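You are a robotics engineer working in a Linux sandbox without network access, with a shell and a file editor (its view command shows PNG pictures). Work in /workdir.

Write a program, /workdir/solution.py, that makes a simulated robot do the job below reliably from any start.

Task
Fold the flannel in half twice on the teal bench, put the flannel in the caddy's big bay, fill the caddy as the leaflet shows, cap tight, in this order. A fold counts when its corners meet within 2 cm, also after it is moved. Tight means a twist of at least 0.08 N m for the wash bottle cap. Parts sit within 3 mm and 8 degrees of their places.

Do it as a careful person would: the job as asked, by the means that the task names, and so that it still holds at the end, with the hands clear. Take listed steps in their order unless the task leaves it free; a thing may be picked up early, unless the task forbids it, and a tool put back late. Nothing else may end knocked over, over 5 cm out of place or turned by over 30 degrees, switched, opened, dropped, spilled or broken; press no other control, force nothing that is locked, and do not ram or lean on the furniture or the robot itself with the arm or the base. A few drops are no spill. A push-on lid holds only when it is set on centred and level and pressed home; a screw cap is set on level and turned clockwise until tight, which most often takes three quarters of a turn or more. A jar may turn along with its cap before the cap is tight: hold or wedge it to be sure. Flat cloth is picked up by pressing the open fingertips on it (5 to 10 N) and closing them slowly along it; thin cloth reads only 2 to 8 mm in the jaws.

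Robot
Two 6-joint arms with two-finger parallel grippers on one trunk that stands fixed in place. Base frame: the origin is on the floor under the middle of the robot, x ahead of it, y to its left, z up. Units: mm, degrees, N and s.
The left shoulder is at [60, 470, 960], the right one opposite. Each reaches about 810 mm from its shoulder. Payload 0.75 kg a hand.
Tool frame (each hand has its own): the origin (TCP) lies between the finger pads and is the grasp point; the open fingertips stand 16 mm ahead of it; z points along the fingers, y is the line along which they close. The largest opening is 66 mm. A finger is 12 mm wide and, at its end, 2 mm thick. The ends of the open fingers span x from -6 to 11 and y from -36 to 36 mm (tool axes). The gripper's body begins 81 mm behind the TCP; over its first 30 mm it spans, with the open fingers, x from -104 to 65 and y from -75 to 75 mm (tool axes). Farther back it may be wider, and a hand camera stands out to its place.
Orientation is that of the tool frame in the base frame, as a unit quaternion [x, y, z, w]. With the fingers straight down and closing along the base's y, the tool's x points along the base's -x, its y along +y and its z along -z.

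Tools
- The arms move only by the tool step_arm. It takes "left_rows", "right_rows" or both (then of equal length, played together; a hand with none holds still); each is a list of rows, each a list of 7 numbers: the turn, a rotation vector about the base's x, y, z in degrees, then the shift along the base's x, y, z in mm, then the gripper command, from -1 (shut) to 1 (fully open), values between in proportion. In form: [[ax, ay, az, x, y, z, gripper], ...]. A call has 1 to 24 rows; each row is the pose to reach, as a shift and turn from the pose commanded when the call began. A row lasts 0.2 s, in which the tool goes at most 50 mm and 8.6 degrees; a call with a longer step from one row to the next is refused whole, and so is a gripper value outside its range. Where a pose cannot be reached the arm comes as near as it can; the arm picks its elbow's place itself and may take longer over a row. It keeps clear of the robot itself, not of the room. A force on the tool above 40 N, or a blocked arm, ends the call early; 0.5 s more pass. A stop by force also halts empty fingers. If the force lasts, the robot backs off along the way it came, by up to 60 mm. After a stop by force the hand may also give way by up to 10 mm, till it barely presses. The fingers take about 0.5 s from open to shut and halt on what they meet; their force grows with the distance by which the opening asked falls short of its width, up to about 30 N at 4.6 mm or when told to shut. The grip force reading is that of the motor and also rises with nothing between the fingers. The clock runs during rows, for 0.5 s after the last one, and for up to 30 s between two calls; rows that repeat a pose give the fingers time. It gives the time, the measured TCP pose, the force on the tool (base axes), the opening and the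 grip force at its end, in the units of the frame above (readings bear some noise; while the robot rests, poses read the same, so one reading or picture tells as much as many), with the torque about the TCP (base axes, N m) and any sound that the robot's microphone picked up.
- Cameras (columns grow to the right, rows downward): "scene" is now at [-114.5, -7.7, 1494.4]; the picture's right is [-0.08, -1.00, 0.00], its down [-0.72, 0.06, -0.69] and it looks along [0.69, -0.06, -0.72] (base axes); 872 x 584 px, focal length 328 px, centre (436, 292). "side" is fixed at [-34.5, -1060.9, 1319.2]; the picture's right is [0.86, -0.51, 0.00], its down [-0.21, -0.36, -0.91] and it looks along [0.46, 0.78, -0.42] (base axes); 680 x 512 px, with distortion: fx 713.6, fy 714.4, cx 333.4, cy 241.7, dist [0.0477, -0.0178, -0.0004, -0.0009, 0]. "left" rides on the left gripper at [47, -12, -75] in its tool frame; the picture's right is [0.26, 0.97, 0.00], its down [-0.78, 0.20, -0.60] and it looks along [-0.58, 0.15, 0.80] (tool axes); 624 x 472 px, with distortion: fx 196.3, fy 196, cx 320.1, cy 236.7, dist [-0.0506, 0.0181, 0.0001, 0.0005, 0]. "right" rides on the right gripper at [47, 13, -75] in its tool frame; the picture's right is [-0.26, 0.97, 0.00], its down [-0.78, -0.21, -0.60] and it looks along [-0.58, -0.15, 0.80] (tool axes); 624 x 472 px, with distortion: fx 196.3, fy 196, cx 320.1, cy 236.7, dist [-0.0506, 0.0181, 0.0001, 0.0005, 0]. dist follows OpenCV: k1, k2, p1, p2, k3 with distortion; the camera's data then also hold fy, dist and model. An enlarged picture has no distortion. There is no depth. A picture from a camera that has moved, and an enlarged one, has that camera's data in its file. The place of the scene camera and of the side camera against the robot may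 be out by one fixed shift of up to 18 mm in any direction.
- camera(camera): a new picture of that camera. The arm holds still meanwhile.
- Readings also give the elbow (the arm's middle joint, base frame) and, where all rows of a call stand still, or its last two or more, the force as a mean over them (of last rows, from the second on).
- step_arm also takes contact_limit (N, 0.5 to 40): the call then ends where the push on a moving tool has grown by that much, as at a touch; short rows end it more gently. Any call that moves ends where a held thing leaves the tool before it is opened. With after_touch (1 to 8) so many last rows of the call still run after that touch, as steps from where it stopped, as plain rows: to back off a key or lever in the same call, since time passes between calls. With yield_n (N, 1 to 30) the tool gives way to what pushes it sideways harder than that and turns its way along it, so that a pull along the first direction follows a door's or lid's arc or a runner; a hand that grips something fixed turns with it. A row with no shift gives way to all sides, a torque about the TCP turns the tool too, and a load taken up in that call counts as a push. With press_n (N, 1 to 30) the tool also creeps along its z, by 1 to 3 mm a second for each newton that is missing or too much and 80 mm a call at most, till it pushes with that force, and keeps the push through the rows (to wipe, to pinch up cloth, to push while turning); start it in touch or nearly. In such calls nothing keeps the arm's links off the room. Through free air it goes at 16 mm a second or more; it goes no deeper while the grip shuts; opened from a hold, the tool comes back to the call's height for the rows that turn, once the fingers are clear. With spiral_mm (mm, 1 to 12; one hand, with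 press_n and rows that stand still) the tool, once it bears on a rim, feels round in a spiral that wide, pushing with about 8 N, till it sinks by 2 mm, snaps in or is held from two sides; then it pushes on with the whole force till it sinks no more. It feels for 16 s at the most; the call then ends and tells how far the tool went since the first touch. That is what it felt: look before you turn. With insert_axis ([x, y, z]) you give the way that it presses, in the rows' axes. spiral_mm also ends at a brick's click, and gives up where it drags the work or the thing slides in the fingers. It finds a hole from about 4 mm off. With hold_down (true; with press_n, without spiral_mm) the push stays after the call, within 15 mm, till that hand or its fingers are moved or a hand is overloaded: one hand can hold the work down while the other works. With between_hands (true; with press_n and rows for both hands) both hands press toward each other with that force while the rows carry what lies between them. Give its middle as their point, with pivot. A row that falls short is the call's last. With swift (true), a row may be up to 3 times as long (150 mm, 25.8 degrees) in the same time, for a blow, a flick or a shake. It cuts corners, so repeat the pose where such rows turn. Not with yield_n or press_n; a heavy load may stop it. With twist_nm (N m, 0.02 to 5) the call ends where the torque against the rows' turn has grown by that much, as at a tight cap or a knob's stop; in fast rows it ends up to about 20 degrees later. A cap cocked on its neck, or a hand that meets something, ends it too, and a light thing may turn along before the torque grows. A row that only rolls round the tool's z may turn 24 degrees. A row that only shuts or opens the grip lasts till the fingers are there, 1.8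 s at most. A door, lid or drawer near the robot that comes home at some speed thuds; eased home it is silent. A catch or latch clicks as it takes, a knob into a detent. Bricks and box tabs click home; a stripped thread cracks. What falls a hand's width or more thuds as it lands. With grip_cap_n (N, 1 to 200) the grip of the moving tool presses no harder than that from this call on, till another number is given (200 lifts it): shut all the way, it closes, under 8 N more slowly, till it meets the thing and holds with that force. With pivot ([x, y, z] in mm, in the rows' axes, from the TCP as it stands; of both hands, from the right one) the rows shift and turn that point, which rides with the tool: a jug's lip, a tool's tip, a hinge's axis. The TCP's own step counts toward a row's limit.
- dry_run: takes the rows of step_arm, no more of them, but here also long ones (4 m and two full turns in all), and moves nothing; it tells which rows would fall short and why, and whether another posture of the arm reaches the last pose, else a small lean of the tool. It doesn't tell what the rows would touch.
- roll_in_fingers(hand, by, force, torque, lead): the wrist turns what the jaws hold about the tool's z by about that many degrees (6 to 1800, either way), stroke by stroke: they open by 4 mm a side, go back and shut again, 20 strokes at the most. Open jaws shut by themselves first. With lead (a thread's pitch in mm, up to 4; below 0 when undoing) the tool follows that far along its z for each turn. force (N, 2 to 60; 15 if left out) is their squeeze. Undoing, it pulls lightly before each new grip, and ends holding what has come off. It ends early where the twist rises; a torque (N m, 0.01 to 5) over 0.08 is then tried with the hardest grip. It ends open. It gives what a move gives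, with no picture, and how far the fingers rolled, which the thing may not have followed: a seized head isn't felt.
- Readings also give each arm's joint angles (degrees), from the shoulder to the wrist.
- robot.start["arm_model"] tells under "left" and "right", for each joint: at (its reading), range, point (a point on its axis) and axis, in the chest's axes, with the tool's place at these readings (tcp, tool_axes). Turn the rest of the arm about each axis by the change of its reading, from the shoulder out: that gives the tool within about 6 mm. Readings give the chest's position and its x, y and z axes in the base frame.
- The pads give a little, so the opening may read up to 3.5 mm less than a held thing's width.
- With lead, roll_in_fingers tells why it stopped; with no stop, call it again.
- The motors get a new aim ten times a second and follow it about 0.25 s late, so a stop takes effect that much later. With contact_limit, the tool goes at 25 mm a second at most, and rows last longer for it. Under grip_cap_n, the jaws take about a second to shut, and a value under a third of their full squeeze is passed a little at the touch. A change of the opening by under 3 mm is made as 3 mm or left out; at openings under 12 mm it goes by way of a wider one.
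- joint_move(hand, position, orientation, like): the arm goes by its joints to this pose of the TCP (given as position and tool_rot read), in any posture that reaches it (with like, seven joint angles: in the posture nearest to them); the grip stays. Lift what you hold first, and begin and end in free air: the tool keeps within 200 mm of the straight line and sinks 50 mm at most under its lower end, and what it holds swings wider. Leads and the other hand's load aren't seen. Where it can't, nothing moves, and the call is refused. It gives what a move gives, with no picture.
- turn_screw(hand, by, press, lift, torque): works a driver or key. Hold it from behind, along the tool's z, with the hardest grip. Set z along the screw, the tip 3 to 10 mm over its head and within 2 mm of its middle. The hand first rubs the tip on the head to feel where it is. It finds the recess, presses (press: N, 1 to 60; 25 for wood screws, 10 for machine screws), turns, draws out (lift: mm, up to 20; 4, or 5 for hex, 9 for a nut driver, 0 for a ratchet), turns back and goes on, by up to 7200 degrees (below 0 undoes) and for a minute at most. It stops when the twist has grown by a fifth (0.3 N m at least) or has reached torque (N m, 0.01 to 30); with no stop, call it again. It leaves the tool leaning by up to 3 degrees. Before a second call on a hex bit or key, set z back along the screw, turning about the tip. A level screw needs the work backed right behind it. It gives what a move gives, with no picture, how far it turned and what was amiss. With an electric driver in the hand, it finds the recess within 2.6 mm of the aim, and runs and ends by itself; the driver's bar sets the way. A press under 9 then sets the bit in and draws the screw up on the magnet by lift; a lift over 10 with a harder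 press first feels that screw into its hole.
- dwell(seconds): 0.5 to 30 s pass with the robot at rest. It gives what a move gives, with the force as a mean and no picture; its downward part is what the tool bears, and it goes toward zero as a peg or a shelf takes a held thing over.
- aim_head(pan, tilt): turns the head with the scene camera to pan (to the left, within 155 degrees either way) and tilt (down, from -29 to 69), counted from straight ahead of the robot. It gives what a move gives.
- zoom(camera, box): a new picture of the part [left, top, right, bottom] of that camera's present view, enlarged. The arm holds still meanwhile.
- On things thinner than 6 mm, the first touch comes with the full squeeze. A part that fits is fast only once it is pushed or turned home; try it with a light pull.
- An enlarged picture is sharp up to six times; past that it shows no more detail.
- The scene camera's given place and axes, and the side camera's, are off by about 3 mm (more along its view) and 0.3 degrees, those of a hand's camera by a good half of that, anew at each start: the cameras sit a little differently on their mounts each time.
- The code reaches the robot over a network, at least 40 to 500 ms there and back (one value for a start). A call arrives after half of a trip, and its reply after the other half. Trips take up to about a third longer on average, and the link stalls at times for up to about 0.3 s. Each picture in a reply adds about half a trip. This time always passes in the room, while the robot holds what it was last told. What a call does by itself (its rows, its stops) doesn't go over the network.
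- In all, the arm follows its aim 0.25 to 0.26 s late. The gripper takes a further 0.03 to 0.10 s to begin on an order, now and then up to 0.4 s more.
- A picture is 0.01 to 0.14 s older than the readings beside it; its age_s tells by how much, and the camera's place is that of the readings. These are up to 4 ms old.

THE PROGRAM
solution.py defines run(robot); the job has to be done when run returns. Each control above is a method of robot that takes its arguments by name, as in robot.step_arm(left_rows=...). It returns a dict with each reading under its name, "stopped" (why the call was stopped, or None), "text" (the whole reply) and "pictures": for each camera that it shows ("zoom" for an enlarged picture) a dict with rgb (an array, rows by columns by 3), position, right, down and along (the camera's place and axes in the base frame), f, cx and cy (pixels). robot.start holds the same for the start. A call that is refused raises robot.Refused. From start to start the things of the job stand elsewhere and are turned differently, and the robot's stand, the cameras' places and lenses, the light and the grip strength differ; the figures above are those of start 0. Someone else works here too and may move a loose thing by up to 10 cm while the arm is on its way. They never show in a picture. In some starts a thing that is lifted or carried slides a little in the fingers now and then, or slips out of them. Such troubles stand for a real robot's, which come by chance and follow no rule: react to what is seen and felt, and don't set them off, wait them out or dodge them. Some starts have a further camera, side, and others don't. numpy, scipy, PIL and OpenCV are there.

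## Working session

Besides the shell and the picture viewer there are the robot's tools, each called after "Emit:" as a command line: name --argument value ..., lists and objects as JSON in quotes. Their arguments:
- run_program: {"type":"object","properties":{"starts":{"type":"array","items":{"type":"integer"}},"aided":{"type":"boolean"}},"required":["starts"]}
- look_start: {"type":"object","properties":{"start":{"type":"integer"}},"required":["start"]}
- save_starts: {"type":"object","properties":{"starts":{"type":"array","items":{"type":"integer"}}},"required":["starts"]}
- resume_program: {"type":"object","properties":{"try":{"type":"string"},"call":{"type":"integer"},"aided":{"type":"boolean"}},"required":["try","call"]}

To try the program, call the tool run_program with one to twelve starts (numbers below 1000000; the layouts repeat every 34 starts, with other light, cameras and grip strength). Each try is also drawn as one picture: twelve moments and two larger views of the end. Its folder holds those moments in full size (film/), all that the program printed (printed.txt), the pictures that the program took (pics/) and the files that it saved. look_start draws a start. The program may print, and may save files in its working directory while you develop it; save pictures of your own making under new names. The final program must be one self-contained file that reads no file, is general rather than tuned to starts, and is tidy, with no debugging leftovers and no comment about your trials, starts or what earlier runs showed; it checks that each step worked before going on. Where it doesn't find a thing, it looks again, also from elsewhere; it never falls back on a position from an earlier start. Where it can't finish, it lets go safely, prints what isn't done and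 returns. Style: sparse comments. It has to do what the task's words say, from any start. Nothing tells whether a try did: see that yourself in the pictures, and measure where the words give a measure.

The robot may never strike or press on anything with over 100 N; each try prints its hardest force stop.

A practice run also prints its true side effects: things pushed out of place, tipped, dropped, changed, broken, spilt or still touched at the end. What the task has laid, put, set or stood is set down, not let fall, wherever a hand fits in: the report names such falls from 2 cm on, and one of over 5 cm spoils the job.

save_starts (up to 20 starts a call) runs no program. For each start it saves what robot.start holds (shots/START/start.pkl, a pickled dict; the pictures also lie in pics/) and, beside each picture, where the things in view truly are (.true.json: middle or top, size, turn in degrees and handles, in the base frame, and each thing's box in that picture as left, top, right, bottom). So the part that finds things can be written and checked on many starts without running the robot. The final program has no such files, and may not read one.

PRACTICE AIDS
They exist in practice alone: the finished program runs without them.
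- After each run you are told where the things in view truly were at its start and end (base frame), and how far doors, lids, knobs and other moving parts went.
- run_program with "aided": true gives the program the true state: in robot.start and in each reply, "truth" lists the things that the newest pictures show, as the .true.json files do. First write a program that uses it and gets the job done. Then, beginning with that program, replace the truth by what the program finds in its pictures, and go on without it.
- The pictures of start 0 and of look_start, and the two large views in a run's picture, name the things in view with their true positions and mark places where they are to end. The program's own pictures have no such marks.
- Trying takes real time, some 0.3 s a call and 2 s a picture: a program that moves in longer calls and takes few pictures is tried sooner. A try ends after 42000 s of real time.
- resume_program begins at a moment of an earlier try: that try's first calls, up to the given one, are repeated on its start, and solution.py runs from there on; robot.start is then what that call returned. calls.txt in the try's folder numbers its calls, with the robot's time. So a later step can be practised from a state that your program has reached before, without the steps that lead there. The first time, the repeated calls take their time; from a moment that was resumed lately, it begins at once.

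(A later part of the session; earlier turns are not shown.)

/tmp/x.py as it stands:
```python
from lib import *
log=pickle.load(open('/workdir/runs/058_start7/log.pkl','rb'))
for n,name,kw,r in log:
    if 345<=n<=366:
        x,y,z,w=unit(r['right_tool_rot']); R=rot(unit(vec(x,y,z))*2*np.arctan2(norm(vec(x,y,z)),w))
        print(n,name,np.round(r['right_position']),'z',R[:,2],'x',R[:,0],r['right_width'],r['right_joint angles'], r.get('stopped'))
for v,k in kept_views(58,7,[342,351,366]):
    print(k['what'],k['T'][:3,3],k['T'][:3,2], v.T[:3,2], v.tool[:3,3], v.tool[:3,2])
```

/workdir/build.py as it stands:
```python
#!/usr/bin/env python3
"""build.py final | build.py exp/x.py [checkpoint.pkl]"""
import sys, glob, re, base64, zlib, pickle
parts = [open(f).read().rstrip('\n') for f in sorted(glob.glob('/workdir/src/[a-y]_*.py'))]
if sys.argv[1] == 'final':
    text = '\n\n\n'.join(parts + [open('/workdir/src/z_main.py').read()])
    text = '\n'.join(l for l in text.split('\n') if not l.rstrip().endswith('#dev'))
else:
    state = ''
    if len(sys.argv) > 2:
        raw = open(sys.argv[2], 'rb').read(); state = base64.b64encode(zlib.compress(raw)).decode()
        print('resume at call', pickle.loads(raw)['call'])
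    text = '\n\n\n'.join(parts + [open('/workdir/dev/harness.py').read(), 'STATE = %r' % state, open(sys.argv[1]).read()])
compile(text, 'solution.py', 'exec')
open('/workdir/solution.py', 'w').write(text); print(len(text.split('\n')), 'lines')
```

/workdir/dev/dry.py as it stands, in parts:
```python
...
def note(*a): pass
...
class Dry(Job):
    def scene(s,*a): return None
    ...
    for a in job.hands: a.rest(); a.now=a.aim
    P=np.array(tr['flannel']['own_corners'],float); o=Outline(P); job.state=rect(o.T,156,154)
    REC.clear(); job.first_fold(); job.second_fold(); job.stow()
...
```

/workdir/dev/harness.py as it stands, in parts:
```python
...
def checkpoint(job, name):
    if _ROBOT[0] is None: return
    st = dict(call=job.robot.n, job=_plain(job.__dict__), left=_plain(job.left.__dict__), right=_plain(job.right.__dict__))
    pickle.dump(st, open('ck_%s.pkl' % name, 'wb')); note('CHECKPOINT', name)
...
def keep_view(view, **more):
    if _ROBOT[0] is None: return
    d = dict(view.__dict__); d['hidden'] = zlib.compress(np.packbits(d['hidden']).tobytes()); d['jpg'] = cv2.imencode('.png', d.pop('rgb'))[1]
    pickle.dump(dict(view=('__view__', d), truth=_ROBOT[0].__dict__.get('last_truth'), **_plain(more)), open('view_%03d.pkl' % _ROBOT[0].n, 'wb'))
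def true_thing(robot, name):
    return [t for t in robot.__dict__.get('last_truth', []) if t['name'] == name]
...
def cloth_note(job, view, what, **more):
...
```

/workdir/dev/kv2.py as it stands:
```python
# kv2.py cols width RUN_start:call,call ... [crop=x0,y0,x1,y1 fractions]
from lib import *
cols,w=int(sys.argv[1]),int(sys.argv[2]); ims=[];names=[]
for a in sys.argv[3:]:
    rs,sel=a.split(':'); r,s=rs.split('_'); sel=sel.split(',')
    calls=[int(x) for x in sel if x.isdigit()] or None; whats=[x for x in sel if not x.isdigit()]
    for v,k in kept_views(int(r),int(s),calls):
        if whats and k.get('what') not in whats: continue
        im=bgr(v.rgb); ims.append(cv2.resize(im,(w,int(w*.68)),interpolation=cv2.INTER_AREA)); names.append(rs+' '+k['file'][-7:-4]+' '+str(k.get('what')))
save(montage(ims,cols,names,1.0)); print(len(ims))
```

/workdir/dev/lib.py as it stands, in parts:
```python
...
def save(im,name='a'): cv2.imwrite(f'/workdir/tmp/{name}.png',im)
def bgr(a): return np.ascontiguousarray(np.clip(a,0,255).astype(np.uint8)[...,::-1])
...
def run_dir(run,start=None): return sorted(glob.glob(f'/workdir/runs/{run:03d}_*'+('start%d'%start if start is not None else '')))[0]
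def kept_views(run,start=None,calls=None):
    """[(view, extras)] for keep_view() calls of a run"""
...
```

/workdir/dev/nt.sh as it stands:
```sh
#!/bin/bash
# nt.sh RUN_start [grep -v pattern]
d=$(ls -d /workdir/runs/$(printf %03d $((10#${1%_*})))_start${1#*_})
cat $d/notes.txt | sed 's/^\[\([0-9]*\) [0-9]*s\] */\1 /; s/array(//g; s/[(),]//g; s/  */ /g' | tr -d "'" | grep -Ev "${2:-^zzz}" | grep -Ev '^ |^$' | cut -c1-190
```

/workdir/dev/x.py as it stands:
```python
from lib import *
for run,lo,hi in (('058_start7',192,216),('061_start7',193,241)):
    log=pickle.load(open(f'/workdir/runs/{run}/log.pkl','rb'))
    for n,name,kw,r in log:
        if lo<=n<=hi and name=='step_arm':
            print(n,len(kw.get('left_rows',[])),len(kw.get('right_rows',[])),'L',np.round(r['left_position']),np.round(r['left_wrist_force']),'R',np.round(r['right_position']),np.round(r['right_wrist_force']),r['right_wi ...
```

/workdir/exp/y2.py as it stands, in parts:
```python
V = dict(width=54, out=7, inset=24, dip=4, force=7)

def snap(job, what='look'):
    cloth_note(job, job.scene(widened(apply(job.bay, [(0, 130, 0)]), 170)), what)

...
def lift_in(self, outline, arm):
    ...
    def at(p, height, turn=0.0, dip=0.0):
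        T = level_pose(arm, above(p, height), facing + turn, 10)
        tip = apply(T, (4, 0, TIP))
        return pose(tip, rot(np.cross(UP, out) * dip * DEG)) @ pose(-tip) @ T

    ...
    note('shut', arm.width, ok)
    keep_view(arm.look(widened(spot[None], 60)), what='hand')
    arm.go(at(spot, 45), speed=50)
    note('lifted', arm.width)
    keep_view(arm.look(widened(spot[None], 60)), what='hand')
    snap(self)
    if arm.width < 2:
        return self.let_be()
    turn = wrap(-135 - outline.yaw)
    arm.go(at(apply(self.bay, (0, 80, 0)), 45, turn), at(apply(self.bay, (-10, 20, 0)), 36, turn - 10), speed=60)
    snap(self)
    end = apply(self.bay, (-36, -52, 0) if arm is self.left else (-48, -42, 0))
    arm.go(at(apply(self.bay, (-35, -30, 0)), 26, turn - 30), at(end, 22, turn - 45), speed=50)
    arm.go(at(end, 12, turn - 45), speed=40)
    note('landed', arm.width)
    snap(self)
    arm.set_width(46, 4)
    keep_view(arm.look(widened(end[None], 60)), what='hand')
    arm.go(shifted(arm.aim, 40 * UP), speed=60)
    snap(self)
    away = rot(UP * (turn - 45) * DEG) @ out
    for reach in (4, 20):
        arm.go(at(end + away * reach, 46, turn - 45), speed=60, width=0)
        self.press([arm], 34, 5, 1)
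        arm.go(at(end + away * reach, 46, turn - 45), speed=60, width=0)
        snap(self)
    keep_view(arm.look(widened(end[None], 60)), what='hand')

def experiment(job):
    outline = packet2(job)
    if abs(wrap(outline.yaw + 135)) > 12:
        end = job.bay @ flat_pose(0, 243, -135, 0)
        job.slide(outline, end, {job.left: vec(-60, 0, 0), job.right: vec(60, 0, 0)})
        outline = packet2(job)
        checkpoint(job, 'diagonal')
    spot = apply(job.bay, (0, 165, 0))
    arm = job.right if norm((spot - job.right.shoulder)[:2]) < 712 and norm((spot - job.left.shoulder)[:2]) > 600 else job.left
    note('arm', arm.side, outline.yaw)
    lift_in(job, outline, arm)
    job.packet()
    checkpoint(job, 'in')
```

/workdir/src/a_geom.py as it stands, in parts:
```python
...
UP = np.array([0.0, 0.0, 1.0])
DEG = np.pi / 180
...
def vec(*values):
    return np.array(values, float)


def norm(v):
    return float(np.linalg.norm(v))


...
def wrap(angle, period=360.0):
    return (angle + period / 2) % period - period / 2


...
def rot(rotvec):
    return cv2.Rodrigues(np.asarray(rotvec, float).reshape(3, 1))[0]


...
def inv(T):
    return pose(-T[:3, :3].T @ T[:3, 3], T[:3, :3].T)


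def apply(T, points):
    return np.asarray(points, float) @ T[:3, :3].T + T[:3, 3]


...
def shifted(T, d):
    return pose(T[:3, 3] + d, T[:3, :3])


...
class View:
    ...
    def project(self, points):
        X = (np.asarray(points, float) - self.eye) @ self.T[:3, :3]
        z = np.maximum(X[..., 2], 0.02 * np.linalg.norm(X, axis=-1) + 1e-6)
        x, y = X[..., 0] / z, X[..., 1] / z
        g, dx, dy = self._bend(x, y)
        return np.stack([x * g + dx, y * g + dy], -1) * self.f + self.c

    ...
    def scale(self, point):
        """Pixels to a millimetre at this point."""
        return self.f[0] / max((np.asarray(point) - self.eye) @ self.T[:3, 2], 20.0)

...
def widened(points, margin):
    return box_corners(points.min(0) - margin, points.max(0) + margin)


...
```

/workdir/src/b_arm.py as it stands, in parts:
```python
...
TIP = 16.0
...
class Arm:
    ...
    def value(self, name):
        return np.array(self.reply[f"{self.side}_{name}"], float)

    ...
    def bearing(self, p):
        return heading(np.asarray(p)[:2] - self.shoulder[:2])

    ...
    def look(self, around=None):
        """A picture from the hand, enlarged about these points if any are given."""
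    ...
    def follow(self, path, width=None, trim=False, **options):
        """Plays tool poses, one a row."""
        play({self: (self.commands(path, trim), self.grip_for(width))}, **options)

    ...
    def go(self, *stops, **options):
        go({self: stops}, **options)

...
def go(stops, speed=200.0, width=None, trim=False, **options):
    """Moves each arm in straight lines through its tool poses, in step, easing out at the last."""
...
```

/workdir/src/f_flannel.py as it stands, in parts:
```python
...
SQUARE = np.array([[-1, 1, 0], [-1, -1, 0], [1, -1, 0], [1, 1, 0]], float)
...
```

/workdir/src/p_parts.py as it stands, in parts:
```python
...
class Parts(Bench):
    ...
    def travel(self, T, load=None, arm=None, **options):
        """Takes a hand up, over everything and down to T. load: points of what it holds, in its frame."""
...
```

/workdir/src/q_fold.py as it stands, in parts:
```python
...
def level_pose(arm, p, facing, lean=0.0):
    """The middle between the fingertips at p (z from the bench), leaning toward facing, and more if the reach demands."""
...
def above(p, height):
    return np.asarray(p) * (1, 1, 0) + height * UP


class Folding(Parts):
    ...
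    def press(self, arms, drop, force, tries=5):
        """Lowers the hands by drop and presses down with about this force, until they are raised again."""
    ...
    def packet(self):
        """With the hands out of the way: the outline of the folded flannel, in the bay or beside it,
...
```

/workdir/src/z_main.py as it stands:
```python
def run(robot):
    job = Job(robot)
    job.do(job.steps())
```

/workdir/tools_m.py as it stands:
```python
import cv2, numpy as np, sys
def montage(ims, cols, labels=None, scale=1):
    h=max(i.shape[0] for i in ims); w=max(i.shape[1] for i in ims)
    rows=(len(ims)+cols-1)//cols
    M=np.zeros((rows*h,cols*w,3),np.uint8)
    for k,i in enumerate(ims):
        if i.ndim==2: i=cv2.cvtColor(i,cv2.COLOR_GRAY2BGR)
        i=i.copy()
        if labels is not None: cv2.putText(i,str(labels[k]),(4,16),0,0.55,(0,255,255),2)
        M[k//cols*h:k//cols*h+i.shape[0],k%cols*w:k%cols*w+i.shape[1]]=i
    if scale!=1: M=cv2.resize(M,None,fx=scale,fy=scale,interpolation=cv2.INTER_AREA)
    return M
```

Emit:
resume_program --try "067_start13" --call 163 --aided true

```text
start 13: the program ran to its end; ended at 336 s after 32 calls; force stops 0; side effects: none; picture: runs/068_start13/film.png
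truly, at the start (base frame, mm): flannel middle [407.0, 221.0, 741.0], its own corners [[224.0, 346.0, 741.0], [281.0, 50.0, 741.0], [580.0, 100.0, 741.0], [523.0, 397.0, 743.0]], 100% lying open; teal bench top [520.0, 80.0, 740.0], turned -90.0 degrees; caddy's big bay top [451.0, -70.0, 748.0], turned -90.0 degrees; velvet record brush middle [253.0, -323.0, 758.0], turned 102.0 degrees; record wash bottle middle [326.0, -277.0, 780.0], turned -84.0 degrees; record weight middle [357.0, -422.0, 758.0], turned 125.0 degrees; spindle adapter middle [404.0, -323.0, 749.0], turned 5.0 degrees; spindle adapter middle [646.0, -256.0, 749.0], turned -81.0 degrees; stylus brush middle [387.0, -259.0, 760.0], turned 34.0 degrees; wash bottle cap middle [611.0, -397.0, 749.0], turned 51.0 degrees; brush stand middle [495.0, -235.0, 749.0], turned 180.0 degrees; record care caddy middle [385.0, -70.0, 761.0], turned -90.0 degrees; leaflet middle [683.0, 13.0, 873.0], turned -87.0 degrees
truly, at the end (base frame, mm): flannel middle [440.0, -56.0, 755.0], its own corners [[400.0, -147.0, 749.0], [408.0, -162.0, 753.0], [402.0, -153.0, 764.0], [408.0, -130.0, 749.0]], 29% lying open; teal bench top [520.0, 80.0, 740.0], turned -90.0 degrees; caddy's big bay top [451.0, -70.0, 748.0], turned -90.0 degrees; velvet record brush middle [253.0, -323.0, 758.0], turned 102.0 degrees; record wash bottle middle [326.0, -277.0, 780.0], turned -84.0 degrees; record weight middle [357.0, -422.0, 758.0], turned 125.0 degrees; spindle adapter middle [404.0, -323.0, 749.0], turned 5.0 degrees; spindle adapter middle [646.0, -256.0, 749.0], turned -81.0 degrees; stylus brush middle [387.0, -259.0, 760.0], turned 34.0 degrees; wash bottle cap middle [611.0, -397.0, 749.0], turned 51.0 degrees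; brush stand middle [495.0, -235.0, 749.0], turned 180.0 degrees
```

```bash
cd /workdir/dev; ./nt.sh 068_13 'settle|follow|TRUE'; python3 corners.py 068_13; python3 kv2.py 4 400 68_13:packet,hand
```

```text
164 packet 0.49963757 [[-8.0 338.0] [-114.0 234.0] [7.0 135.0] [107.0 248.0]] [158.24 163. ] -41.09 -74.58
164 arm left -131.09
166 corner left [449.64 61.13] [ 0.06 -6.39]
168 press [left -0.6 push 7.0 f 5.8 [-4.4 4.7]]
170 shut 3.90 True
172 lifted 3.90
178 landed 3.90
185 press [left 10.8 push 5.0 f 3.9 [-7.6 10.9]]
189 press [left 11.2 push 5.0 f 2.3 [-0.2 -0.1]]
195 packet 0.49961713 [[-96.0 54.0] [-44.0 -93.0] [101.0 -42.0] [50.0 103.0]] [164.64 173.31] 19.20 -168.47
195 CHECKPOINT in
195 END wall 124.97 cpu 2.54
== 068_13
164 packet    A[ 5 8 1]        D[ -4 24 9]      C[ -4 11 11]     zB 1 max 26 (2d 24)
174 look      A[ 3 11 -5]      D[ 8 20 13]      C[ 1 22 18]      zB 52 max 29 (2d 22)
176 look      A[ 3 11 -4]      D[ 9 17 15]      C[ 1 20 21]      zB 43 max 29 (2d 20)
179 look      A[ 5 10 1]       D[ 9 10 20]      C[ 1 13 27]      zB 23 max 30 (2d 14)
183 look      A[ 15 11 0]      D[ 14 25 0]      C[ 14 19 18]     zB 9 max 30 (2d 28)
187 look      A[ 16 12 0]      D[ 15 29 3]      C[ 14 19 15]     zB 9 max 32 (2d 32)
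191 look      A[ 14 12 0]      D[ 13 29 4]      C[ 15 19 15]     zB 9 max 32 (2d 32)
195 packet    A[ 14 12 0]      D[ 13 29 4]      C[ 15 19 15]     zB 9 max 32 (2d 32)
7
```

View /workdir/tmp/a.png

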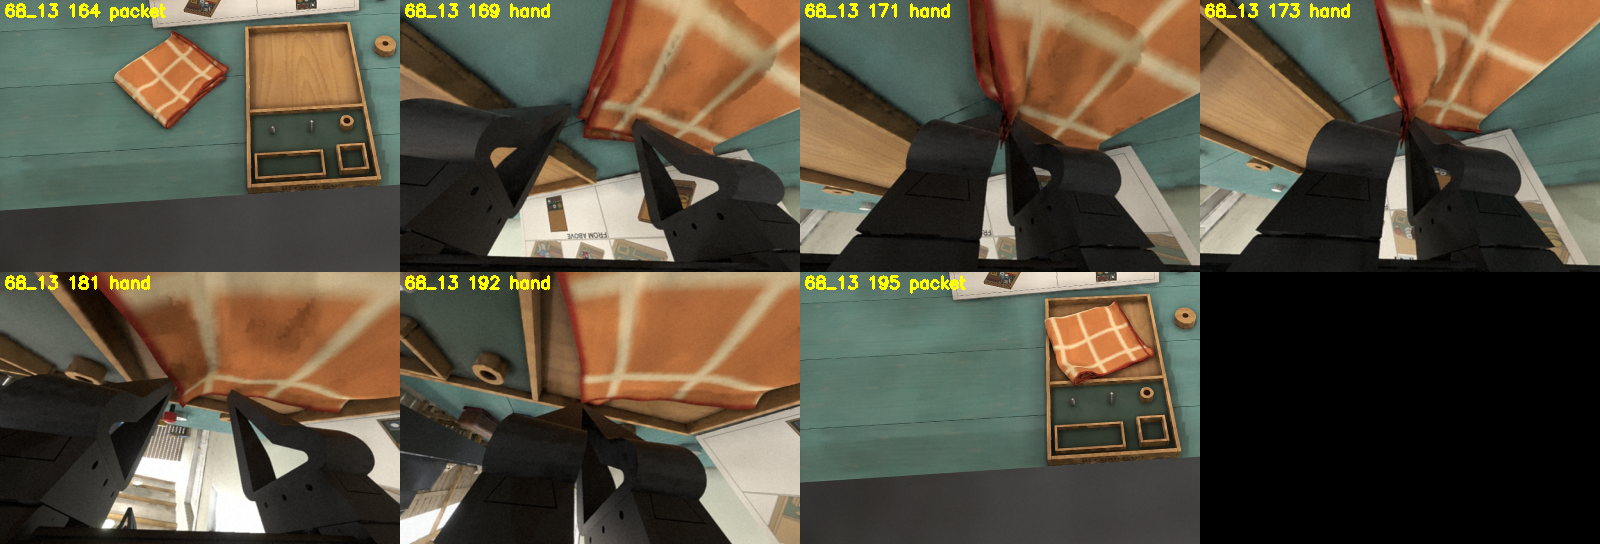

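```bash
cd /workdir/dev; cat > zc.py <<'E'
# zc.py cols w half RUN_start:calls ... crop of kept views about the true corners
from lib import *
cols,w,half=int(sys.argv[1]),int(sys.argv[2]),float(sys.argv[3]); ims=[];names=[]
for spec in sys.argv[4:]:
    rs,sel=spec.split(':'); r,s=rs.split('_'); sel=sel.split(',')
    calls=[int(a) for a in sel if a.isdigit()] or None; whats=[a for a in sel if not a.isdigit()]
    for v,k in kept_views(int(r),int(s),calls):
        if whats and k.get('what') not in whats: continue
        t=[t for t in k.get('truth') or [] if t['name']=='flannel']; c=[t for t in k.get('truth') or [] if t['name']=='record care caddy']
        if not t: continue
        P=np.array(t[0]['own_corners']); off=np.zeros(3)
        cks=sorted(glob.glob(run_dir(int(r),int(s))+'/ck_*.pkl'))
        if c and cks: off=np.r_[pickle.load(open(cks[0],'rb'))['job']['caddy'][:2,3]-c[0]['centre'][:2],0]
        P=P+off; m=P.mean(0); u=v.project(m[None])[0]; h=half*v.scale(m); f=w/(2*h)
        M=np.array([[f,0,w/2-f*u[0]],[0,f,w*.4-f*u[1]]]); im=cv2.warpAffine(bgr(v.rgb),M,(w,int(w*.8)),flags=cv2.INTER_CUBIC)
        for n,p in zip('ADCB',v.project(P)):
            q=(M@np.r_[p,1]).astype(int); cv2.circle(im,tuple(int(a) for a in q),2,(0,255,0),-1); cv2.putText(im,n,(int(q[0])+4,int(q[1])+12),0,.4,(0,255,0),1)
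        ims.append(im); names.append(rs+' '+k['file'][-7:-4]+' '+str(k.get('what')))
save(montage(ims,cols,names,1.0)); print(len(ims))
E
python3 zc.py 3 520 75 68_13:164,195,191 67_13:185 68_13:181,192
```

```text
6
```

View /workdir/tmp/a.png

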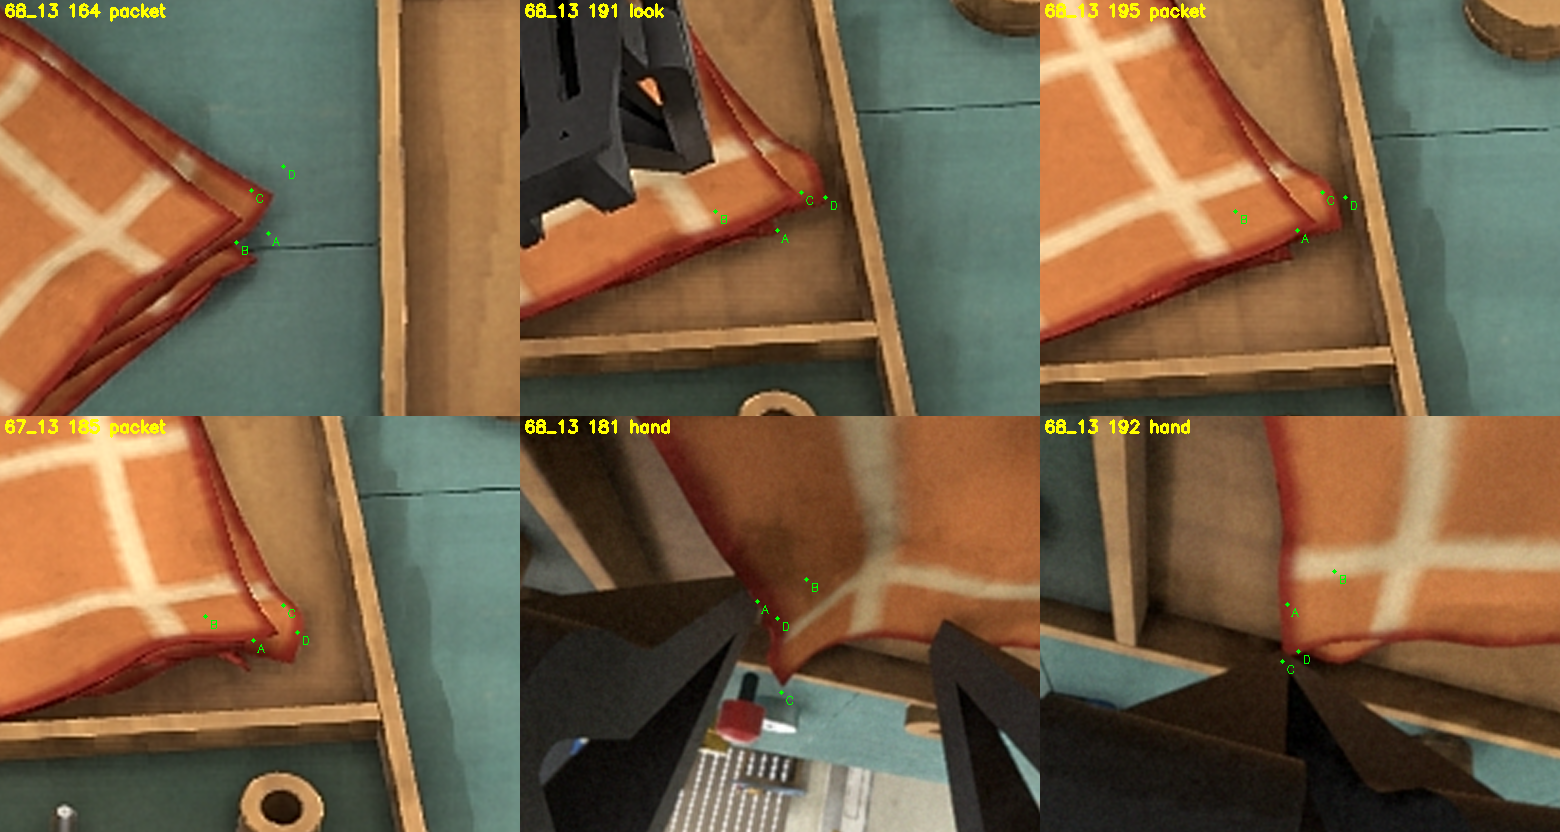

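```bash
cd /workdir; python3 - <<'E'
s=open('exp/y2.py').read()
a=s.index("    turn = wrap(-135 - outline.yaw)"); b=s.index("def experiment")
s=s[:a]+'''    turn = wrap(-135 - outline.yaw)
    away = rot(UP * turn * DEG) @ out
    end = apply(self.bay, (0, 20, 0))
    arm.go(at(apply(self.bay, (0, 90, 0)), 45, turn), at(end, 32, turn), at(end + 8 * away, 16, turn, -3), speed=60)
    self.press([arm], 6, 3, 2)
    note('landed', arm.width)
    snap(self)
    widths = np.linspace(0, 50, 7)[1:]
    arm.follow([shifted(arm.aim, -away * s * V['back']) for s in np.minimum(np.arange(2, 8) / 6, 1)], width=widths)
    keep_view(arm.look(widened(end[None], 60)), what='hand')
    snap(self)
    arm.go(shifted(arm.aim, 40 * UP), speed=60)
    snap(self)
    for reach in (-10, 4):
        spot = end + away * reach - rot(UP * turn * DEG) @ along * 14
        arm.go(at(spot, 46, turn), speed=60, width=0)
        self.press([arm], 36, 6, 2)
        arm.go(at(spot, 46, turn), speed=60, width=0)
        snap(self)
    keep_view(arm.look(widened(end[None], 60)), what='hand')

'''+s[b:]
s=s.replace("inset=24, dip=4, force=7","inset=38, dip=4, force=7, back=22")
open('exp/y3.py','w').write(s)
E
./build.py exp/y3.py runs/067_start13/ck_diagonal.pkl
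```

```text
resume at call 163
2313 lines
```

Emit:
resume_program --try "067_start13" --call 163 --aided true

```text
start 13: the program ran to its end; ended at 326 s after 31 calls; force stops 0; side effects: none; picture: runs/069_start13/film.png
truly, at the start (base frame, mm): flannel middle [407.0, 221.0, 741.0], its own corners [[224.0, 346.0, 741.0], [281.0, 50.0, 741.0], [580.0, 100.0, 741.0], [523.0, 397.0, 743.0]], 100% lying open; teal bench top [520.0, 80.0, 740.0], turned -90.0 degrees; caddy's big bay top [451.0, -70.0, 748.0], turned -90.0 degrees; velvet record brush middle [253.0, -323.0, 758.0], turned 102.0 degrees; record wash bottle middle [326.0, -277.0, 780.0], turned -84.0 degrees; record weight middle [357.0, -422.0, 758.0], turned 125.0 degrees; spindle adapter middle [404.0, -323.0, 749.0], turned 5.0 degrees; spindle adapter middle [646.0, -256.0, 749.0], turned -81.0 degrees; stylus brush middle [387.0, -259.0, 760.0], turned 34.0 degrees; wash bottle cap middle [611.0, -397.0, 749.0], turned 51.0 degrees; brush stand middle [495.0, -235.0, 749.0], turned 180.0 degrees; record care caddy middle [385.0, -70.0, 761.0], turned -90.0 degrees; leaflet middle [683.0, 13.0, 873.0], turned -87.0 degrees
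truly, at the end (base frame, mm): flannel middle [470.0, 13.0, 764.0], its own corners [[476.0, -83.0, 749.0], [492.0, -90.0, 752.0], [484.0, -82.0, 755.0], [471.0, -43.0, 750.0]], 24% lying open; teal bench top [520.0, 80.0, 740.0], turned -90.0 degrees; caddy's big bay top [451.0, -70.0, 748.0], turned -90.0 degrees; velvet record brush middle [253.0, -323.0, 758.0], turned 102.0 degrees; record wash bottle middle [326.0, -277.0, 780.0], turned -84.0 degrees; record weight middle [357.0, -422.0, 758.0], turned 125.0 degrees; spindle adapter middle [404.0, -323.0, 749.0], turned 5.0 degrees; spindle adapter middle [646.0, -256.0, 749.0], turned -81.0 degrees; stylus brush middle [387.0, -259.0, 760.0], turned 34.0 degrees; wash bottle cap middle [611.0, -397.0, 749.0], turned 51.0 degrees; brush stand middle [495.0, -235.0, 749.0], turned 180.0 degrees
```

```bash
cd /workdir/dev; ./nt.sh 069_13 'settle|follow|TRUE'; python3 corners.py 069_13; python3 zc.py 4 400 80 69_13:packet,hand
```

```text
164 packet 0.49781993 [[-9.0 338.0] [-114.0 234.0] [7.0 135.0] [107.0 248.0]] [158.24 163. ] -41.09 -74.64
164 arm left -131.09
166 corner left [450.97 62.26] [ 1.39 -5.26]
168 press [left -0.6 push 7.0 f 7.8 [-0.3 2.2]]
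170 shut 3.50 True
172 lifted 3.50
176 press [left 12.0 push 3.0 f 2.6 [-2.1 3.2]]
176 landed 3.50
184 press [left 10.9 push 6.0 f 7.2 [-7.2 9.9]]
188 press [left 8.9 push 6.0 f 6.8 [-8.1 10.9]]
194 packet 0.49965933 [[10.0 176.0] [-51.0 87.0] [41.0 -19.0] [136.0 82.0]] [179.46 146.71] -41.11 -73.16
194 CHECKPOINT in
194 END wall 93.82 cpu 2.55
== 069_13
164 packet    A[ 5 8 1]        D[ -4 24 9]      C[ -4 11 11]     zB 1 max 26 (2d 24)
174 look      A[ -3 18 26]     D[ -5 35 33]     C[ -10 28 33]    zB 41 max 48 (2d 35)
177 look      A[ -5 10 25]     D[ -10 25 35]    C[ -13 17 34]    zB 14 max 44 (2d 27)
180 look      A[ 17 9 20]      D[ 18 24 21]     C[ 3 20 28]      zB 9 max 36 (2d 30)
182 look      A[ 26 19 0]      D[ 23 37 0]      C[ 22 26 6]      zB 9 max 44 (2d 44)
186 look      A[ 25 26 0]      D[ 22 43 3]      C[ 21 31 6]      zB 9 max 48 (2d 48)
190 look      A[ 28 29 -1]     D[ 24 45 2]      C[ 23 34 5]      zB 10 max 52 (2d 51)
194 packet    A[ 28 29 -1]     D[ 24 45 2]      C[ 23 34 5]      zB 10 max 52 (2d 51)
7
```

View /workdir/tmp/a.png

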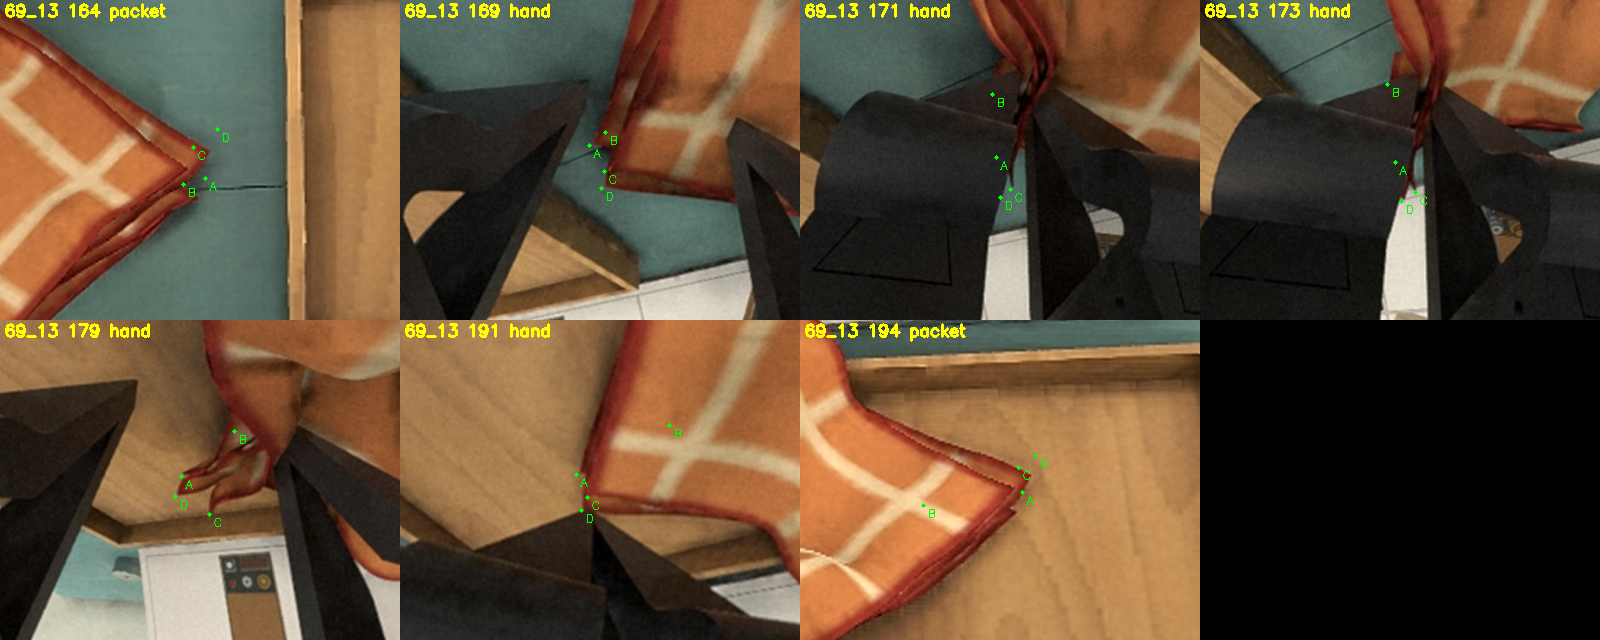

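```bash
cd /workdir
sed -i 's/inset=38, dip=4, force=7/inset=38, dip=8.5, force=7/' exp/y3.py; ./build.py exp/y3.py runs/067_start13/ck_diagonal.pkl
```

```text
resume at call 163
2313 lines
```

Emit:
resume_program --try "067_start13" --call 163 --aided true

```text
start 13: the program ran to its end; ended at 332 s after 32 calls; force stops 0; side effects: none; picture: runs/070_start13/film.png
truly, at the start (base frame, mm): flannel middle [407.0, 221.0, 741.0], its own corners [[224.0, 346.0, 741.0], [281.0, 50.0, 741.0], [580.0, 100.0, 741.0], [523.0, 397.0, 743.0]], 100% lying open; teal bench top [520.0, 80.0, 740.0], turned -90.0 degrees; caddy's big bay top [451.0, -70.0, 748.0], turned -90.0 degrees; velvet record brush middle [253.0, -323.0, 758.0], turned 102.0 degrees; record wash bottle middle [326.0, -277.0, 780.0], turned -84.0 degrees; record weight middle [357.0, -422.0, 758.0], turned 125.0 degrees; spindle adapter middle [404.0, -323.0, 749.0], turned 5.0 degrees; spindle adapter middle [646.0, -256.0, 749.0], turned -81.0 degrees; stylus brush middle [387.0, -259.0, 760.0], turned 34.0 degrees; wash bottle cap middle [611.0, -397.0, 749.0], turned 51.0 degrees; brush stand middle [495.0, -235.0, 749.0], turned 180.0 degrees; record care caddy middle [385.0, -70.0, 761.0], turned -90.0 degrees; leaflet middle [683.0, 13.0, 873.0], turned -87.0 degrees
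truly, at the end (base frame, mm): flannel middle [462.0, 28.0, 758.0], its own corners [[484.0, -57.0, 749.0], [491.0, -71.0, 756.0], [484.0, -72.0, 764.0], [477.0, -50.0, 749.0]], 28% lying open; teal bench top [520.0, 80.0, 740.0], turned -90.0 degrees; caddy's big bay top [451.0, -70.0, 748.0], turned -90.0 degrees; velvet record brush middle [253.0, -323.0, 758.0], turned 102.0 degrees; record wash bottle middle [326.0, -277.0, 780.0], turned -84.0 degrees; record weight middle [357.0, -422.0, 758.0], turned 125.0 degrees; spindle adapter middle [404.0, -323.0, 749.0], turned 5.0 degrees; spindle adapter middle [646.0, -256.0, 749.0], turned -81.0 degrees; stylus brush middle [387.0, -259.0, 760.0], turned 34.0 degrees; wash bottle cap middle [611.0, -397.0, 749.0], turned 51.0 degrees; brush stand middle [495.0, -235.0, 749.0], turned 180.0 degrees
```

```bash
cd /workdir/dev; ./nt.sh 070_13 'settle|follow|TRUE'; python3 corners.py 070_13; python3 zc.py 4 400 80 70_13:packet,hand
```

```text
164 packet 0.49781993 [[-9.0 338.0] [-114.0 234.0] [7.0 135.0] [107.0 248.0]] [158.24 163. ] -41.09 -74.64
164 arm left -131.09
166 corner left [450.77 61.83] [ 1.19 -5.69]
168 press [left -0.5 push 7.0 f 10.9 [-3.3 4. ]]
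170 shut 4.70 True
172 lifted 4.30
176 press [left 12.6 push 3.0 f 1.1 [-6.2 8.4]]
177 press [left 12.9 push 4.9 f 0.7 [ 1.4 -0.4]]
177 landed 4.30
185 press [left 9.9 push 6.0 f 7.7 [-7.3 10. ]]
189 press [left 6.6 push 6.0 f 6.7 [-8.9 13. ]]
195 packet 0.49908116 [[-12.0 193.0] [-86.0 74.0] [100.0 -6.0] [136.0 114.0]] [209.71 150.09] -25.15 -80.95
195 CHECKPOINT in
195 END wall 95.23 cpu 2.72
== 070_13
164 packet    A[ 5 8 1]        D[ -4 24 9]      C[ -4 11 11]     zB 1 max 26 (2d 24)
174 look      A[ -4 10 11]     D[ -13 24 15]    C[ -11  9 26]    zB 42 max 31 (2d 27)
178 look      A[ 0 6 6]        D[ -5 20 12]     C[ -9 3 22]      zB 17 max 24 (2d 21)
181 look      A[ 1 9 1]        D[ 9 17 14]      C[ 10 13 24]     zB 14 max 29 (2d 20)
183 look      A[ 1 10 0]       D[ 10 22 10]     C[ 14 16 18]     zB 9 max 28 (2d 24)
187 look      A[ 2 10 0]       D[ 11 23 7]      C[ 15 17 15]     zB 9 max 28 (2d 25)
191 look      A[ 2 10 0]       D[ 11 23 7]      C[ 15 17 15]     zB 9 max 28 (2d 25)
195 packet    A[ 2 10 0]       D[ 11 23 7]      C[ 15 17 15]     zB 9 max 28 (2d 25)
7
```

View /workdir/tmp/a.png

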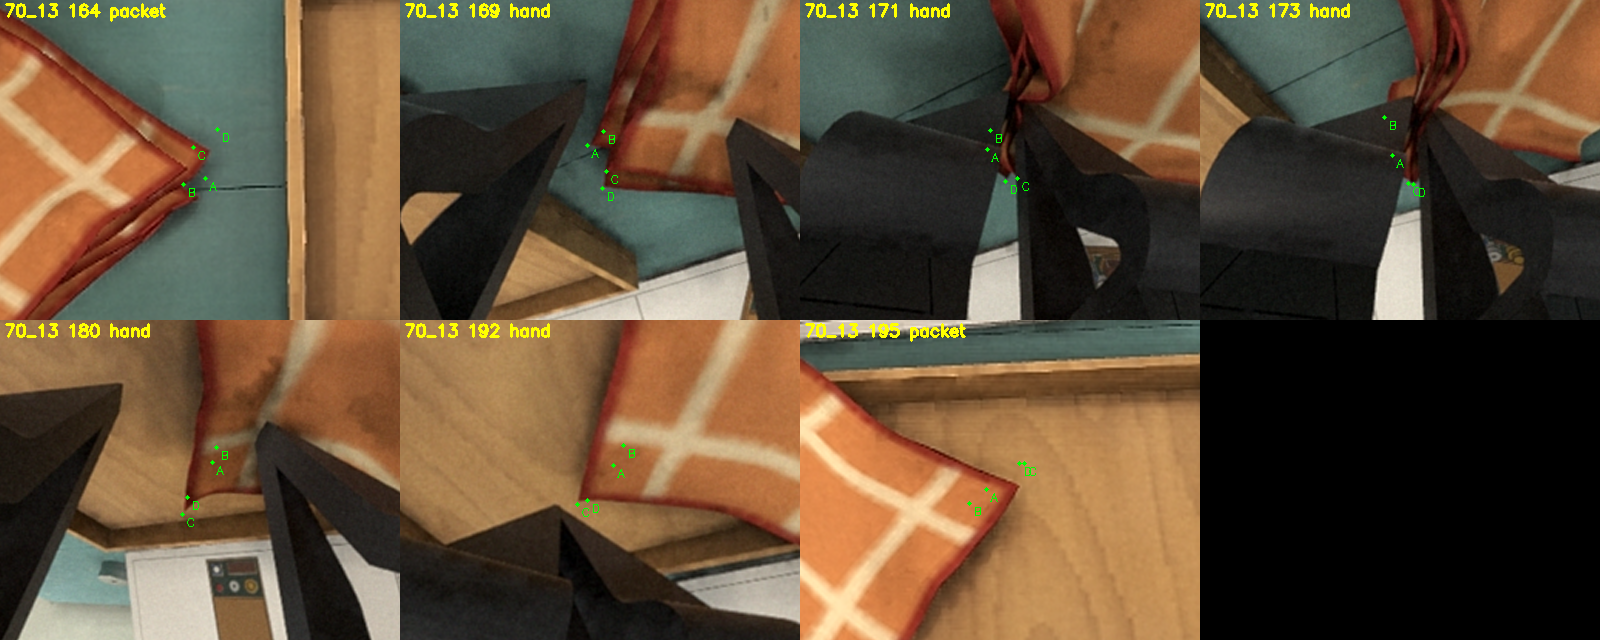

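```bash
cd /workdir
python3 - <<'E'
s=open('exp/y3.py').read()
s=s.replace("width=54, out=7, inset=38, dip=8.5, force=7, back=22","width=33, out=7, inset=36, dip=12, force=7, back=12")
a=s.index("    for reach in (-10, 4):"); b=s.index("def experiment")
s=s[:a]+'''    for _ in range(1):
        P = np.array(true_thing(self.robot, 'flannel')[0]['own_corners']) + self.off
        spot = P[2] + rot(UP * turn * DEG) @ (along * 5 - out * 7)
        arm.go(at(spot, 46, turn), speed=60, width=0)
        arm.go(at(spot, 36, turn), speed=60, width=0, trim=True)
        self.press([arm], 28, 6, 1)
        arm.go(at(spot, 46, turn), speed=60, width=0)
        snap(self)

'''+s[b:]
s=s.replace("widths = np.linspace(0, 50, 7)[1:]","widths = np.linspace(0, 40, 7)[1:]")
s=s.replace("    job.packet()\n    checkpoint(job, 'in')\n","")
open('exp/y4.py','w').write(s)
E
./build.py exp/y4.py runs/067_start13/ck_diagonal.pkl
```

```text
resume at call 163
2312 lines
```

Emit:
resume_program --try "067_start13" --call 163 --aided true

```text
start 13: the program ran to its end; ended at 315 s after 24 calls; force stops 0; side effects: none; picture: runs/071_start13/film.png
truly, at the start (base frame, mm): flannel middle [407.0, 221.0, 741.0], its own corners [[224.0, 346.0, 741.0], [281.0, 50.0, 741.0], [580.0, 100.0, 741.0], [523.0, 397.0, 743.0]], 100% lying open; teal bench top [520.0, 80.0, 740.0], turned -90.0 degrees; caddy's big bay top [451.0, -70.0, 748.0], turned -90.0 degrees; velvet record brush middle [253.0, -323.0, 758.0], turned 102.0 degrees; record wash bottle middle [326.0, -277.0, 780.0], turned -84.0 degrees; record weight middle [357.0, -422.0, 758.0], turned 125.0 degrees; spindle adapter middle [404.0, -323.0, 749.0], turned 5.0 degrees; spindle adapter middle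 [646.0, -256.0, 749.0], turned -81.0 degrees; stylus brush middle [387.0, -259.0, 760.0], turned 34.0 degrees; wash bottle cap middle [611.0, -397.0, 749.0], turned 51.0 degrees; brush stand middle [495.0, -235.0, 749.0], turned 180.0 degrees; record care caddy middle [385.0, -70.0, 761.0], turned -90.0 degrees; leaflet middle [683.0, 13.0, 873.0], turned -87.0 degrees
truly, at the end (base frame, mm): flannel middle [459.0, 33.0, 758.0], its own corners [[474.0, -68.0, 749.0], [487.0, -80.0, 759.0], [473.0, -66.0, 766.0], [457.0, 34.0, 741.0]], 28% lying open; teal bench top [520.0, 80.0, 740.0], turned -90.0 degrees; caddy's big bay top [451.0, -70.0, 748.0], turned -90.0 degrees; velvet record brush middle [253.0, -323.0, 758.0], turned 102.0 degrees; record wash bottle middle [326.0, -277.0, 780.0], turned -84.0 degrees; record weight middle [357.0, -422.0, 758.0], turned 125.0 degrees; spindle adapter middle [404.0, -323.0, 749.0], turned 5.0 degrees; spindle adapter middle [646.0, -256.0, 749.0], turned -81.0 degrees; stylus brush middle [387.0, -259.0, 760.0], turned 34.0 degrees; wash bottle cap middle [611.0, -397.0, 749.0], turned 51.0 degrees; record care caddy middle [385.0, -70.0, 761.0], turned -90.0 degrees; brush stand middle [495.0, -235.0, 749.0], turned 180.0 degrees; leaflet middle [683.0, 13.0, 873.0], turned -87.0 degrees
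```

```bash
cd /workdir/dev; ./nt.sh 071_13 'settle|follow|TRUE'; python3 corners.py 071_13; python3 zc.py 4 400 60 71_13:hand
```

```text
164 packet 0.49781993 [[-9.0 338.0] [-114.0 234.0] [7.0 135.0] [107.0 248.0]] [158.24 163. ] -41.09 -74.64
164 arm left -131.09
166 corner left [450.28 61.37] [ 0.71 -6.15]
168 press [left -0.3 push 7.0 f 6.3 [-3.8 4.7]]
170 STOP stopped in row 6 left hand: the held thing left the tool; the commanded pose is now the measured one
170 shut 5.90 False
172 lifted 3.10
176 press [left 16.2 push 3.0 f 2.6 [ 1.3 -1.2]]
176 landed 3.10
185 press [left 10.0 push 6.0 f 8.0 [-7.4 10.7]]
187 END wall 74.79 cpu 2.00
== 071_13
164 packet    A[ 5 8 1]        D[ -4 24 9]      C[ -4 11 11]     zB 1 max 26 (2d 24)
174 look      A[ -12 -1 39]    D[ -10 18 50]    C[ -20  7 46]    zB 3 max 54 (2d 21)
177 look      A[ 82 63 19]     D[ 87 79 32]     C[ 73 68 26]     zB 1 max 122 (2d 118)
180 look      A[ 72 66 8]      D[ 76 83 18]     C[ 67 66 24]     zB 1 max 114 (2d 113)
182 look      A[ 73 68 9]      D[ 76 85 18]     C[ 69 66 27]     zB 1 max 115 (2d 114)
187 look      A[ 74 72 8]      D[ 76 90 18]     C[ 73 70 25]     zB 1 max 119 (2d 118)
4
```

View /workdir/tmp/a.png

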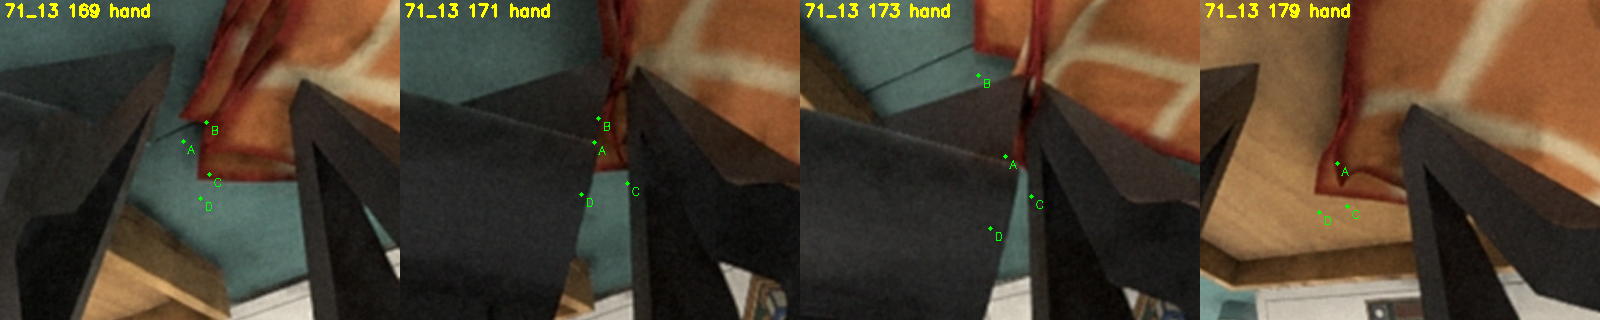

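```bash
cd /workdir
cat > exp/s1.py <<'E'
V = dict(inq=12, inp=22, force=3, extra=2)

def snap(job, what='look'):
    cloth_note(job, job.scene(widened(apply(job.bay, [(30, 50, 0)]), 90)), what)

def experiment(self):
    outline, _ = self.packet()
    P = apply(inv(self.bay), np.array(true_thing(self.robot, 'flannel')[0]['own_corners']) + self.off)
    note('true in bay', P.round().tolist())
    start = vec(P[2, 0] - V['inp'], P[2, 1] - V['inq'], 0)
    end = vec(start[0], 97 - V['inq'] + V['extra'], 0)
    start, end = apply(self.bay, [start, end])
    arm = min(self.hands, key=lambda a: norm((end - a.shoulder)[:2]))
    facing = arm.bearing(end)
    def at(p, h):
        return level_pose(arm, above(p, h), facing, 20)
    self.travel(at(start, 60), arm=arm, width=16)
    arm.go(at(start, 30), speed=60, trim=True)
    self.press([arm], 18, V['force'], 3)
    keep_view(arm.look(widened(end[None], 60)), what='hand')
    for s in (0.6, 1):
        arm.go(at(start + (end - start) * s, 12), speed=30)
        note('tip', apply(inv(self.bay), apply(arm.T, (4, 0, TIP))), arm.value('wrist_force'))
        snap(self)
    keep_view(arm.look(widened(end[None], 60)), what='hand')
    arm.go(shifted(arm.aim, 45 * UP), speed=60)
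    keep_view(arm.look(widened(end[None], 60)), what='hand')
    self.packet()
    P = apply(inv(self.bay), np.array(true_thing(self.robot, 'flannel')[0]['own_corners']) + self.off)
    note('true in bay', P.round().tolist())
E
./build.py exp/s1.py runs/066_start13/ck_stowed.pkl
```

```text
resume at call 211
2263 lines
```

Emit:
resume_program --try "066_start13" --call 211 --aided true

```text
start 13: the program ran to its end; ended at 415 s after 15 calls; force stops 0; side effects: none; picture: runs/072_start13/film.png
truly, at the start (base frame, mm): flannel middle [407.0, 221.0, 741.0], its own corners [[224.0, 346.0, 741.0], [281.0, 50.0, 741.0], [580.0, 100.0, 741.0], [523.0, 397.0, 743.0]], 100% lying open; teal bench top [520.0, 80.0, 740.0], turned -90.0 degrees; caddy's big bay top [451.0, -70.0, 748.0], turned -90.0 degrees; velvet record brush middle [253.0, -323.0, 758.0], turned 102.0 degrees; record wash bottle middle [326.0, -277.0, 780.0], turned -84.0 degrees; record weight middle [357.0, -422.0, 758.0], turned 125.0 degrees; spindle adapter middle [404.0, -323.0, 749.0], turned 5.0 degrees; spindle adapter middle [646.0, -256.0, 749.0], turned -81.0 degrees; stylus brush middle [387.0, -259.0, 760.0], turned 34.0 degrees; wash bottle cap middle [611.0, -397.0, 749.0], turned 51.0 degrees; brush stand middle [495.0, -235.0, 749.0], turned 180.0 degrees; record care caddy middle [385.0, -70.0, 761.0], turned -90.0 degrees; leaflet middle [683.0, 13.0, 873.0], turned -87.0 degrees
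truly, at the end (base frame, mm): flannel middle [458.0, -52.0, 752.0], its own corners [[528.0, 22.0, 751.0], [515.0, 33.0, 766.0], [520.0, 23.0, 760.0], [523.0, 17.0, 749.0]], 27% lying open; teal bench top [520.0, 80.0, 740.0], turned -90.0 degrees; caddy's big bay top [452.0, -65.0, 748.0], turned -89.0 degrees; velvet record brush middle [253.0, -323.0, 758.0], turned 102.0 degrees; record wash bottle middle [326.0, -277.0, 780.0], turned -84.0 degrees; record weight middle [357.0, -422.0, 758.0], turned 125.0 degrees; spindle adapter middle [404.0, -323.0, 749.0], turned 5.0 degrees; spindle adapter middle [646.0, -256.0, 749.0], turned -81.0 degrees; stylus brush middle [387.0, -259.0, 760.0], turned 34.0 degrees; wash bottle cap middle [611.0, -397.0, 749.0], turned 51.0 degrees; brush stand middle [495.0, -235.0, 749.0], turned 180.0 degrees
```

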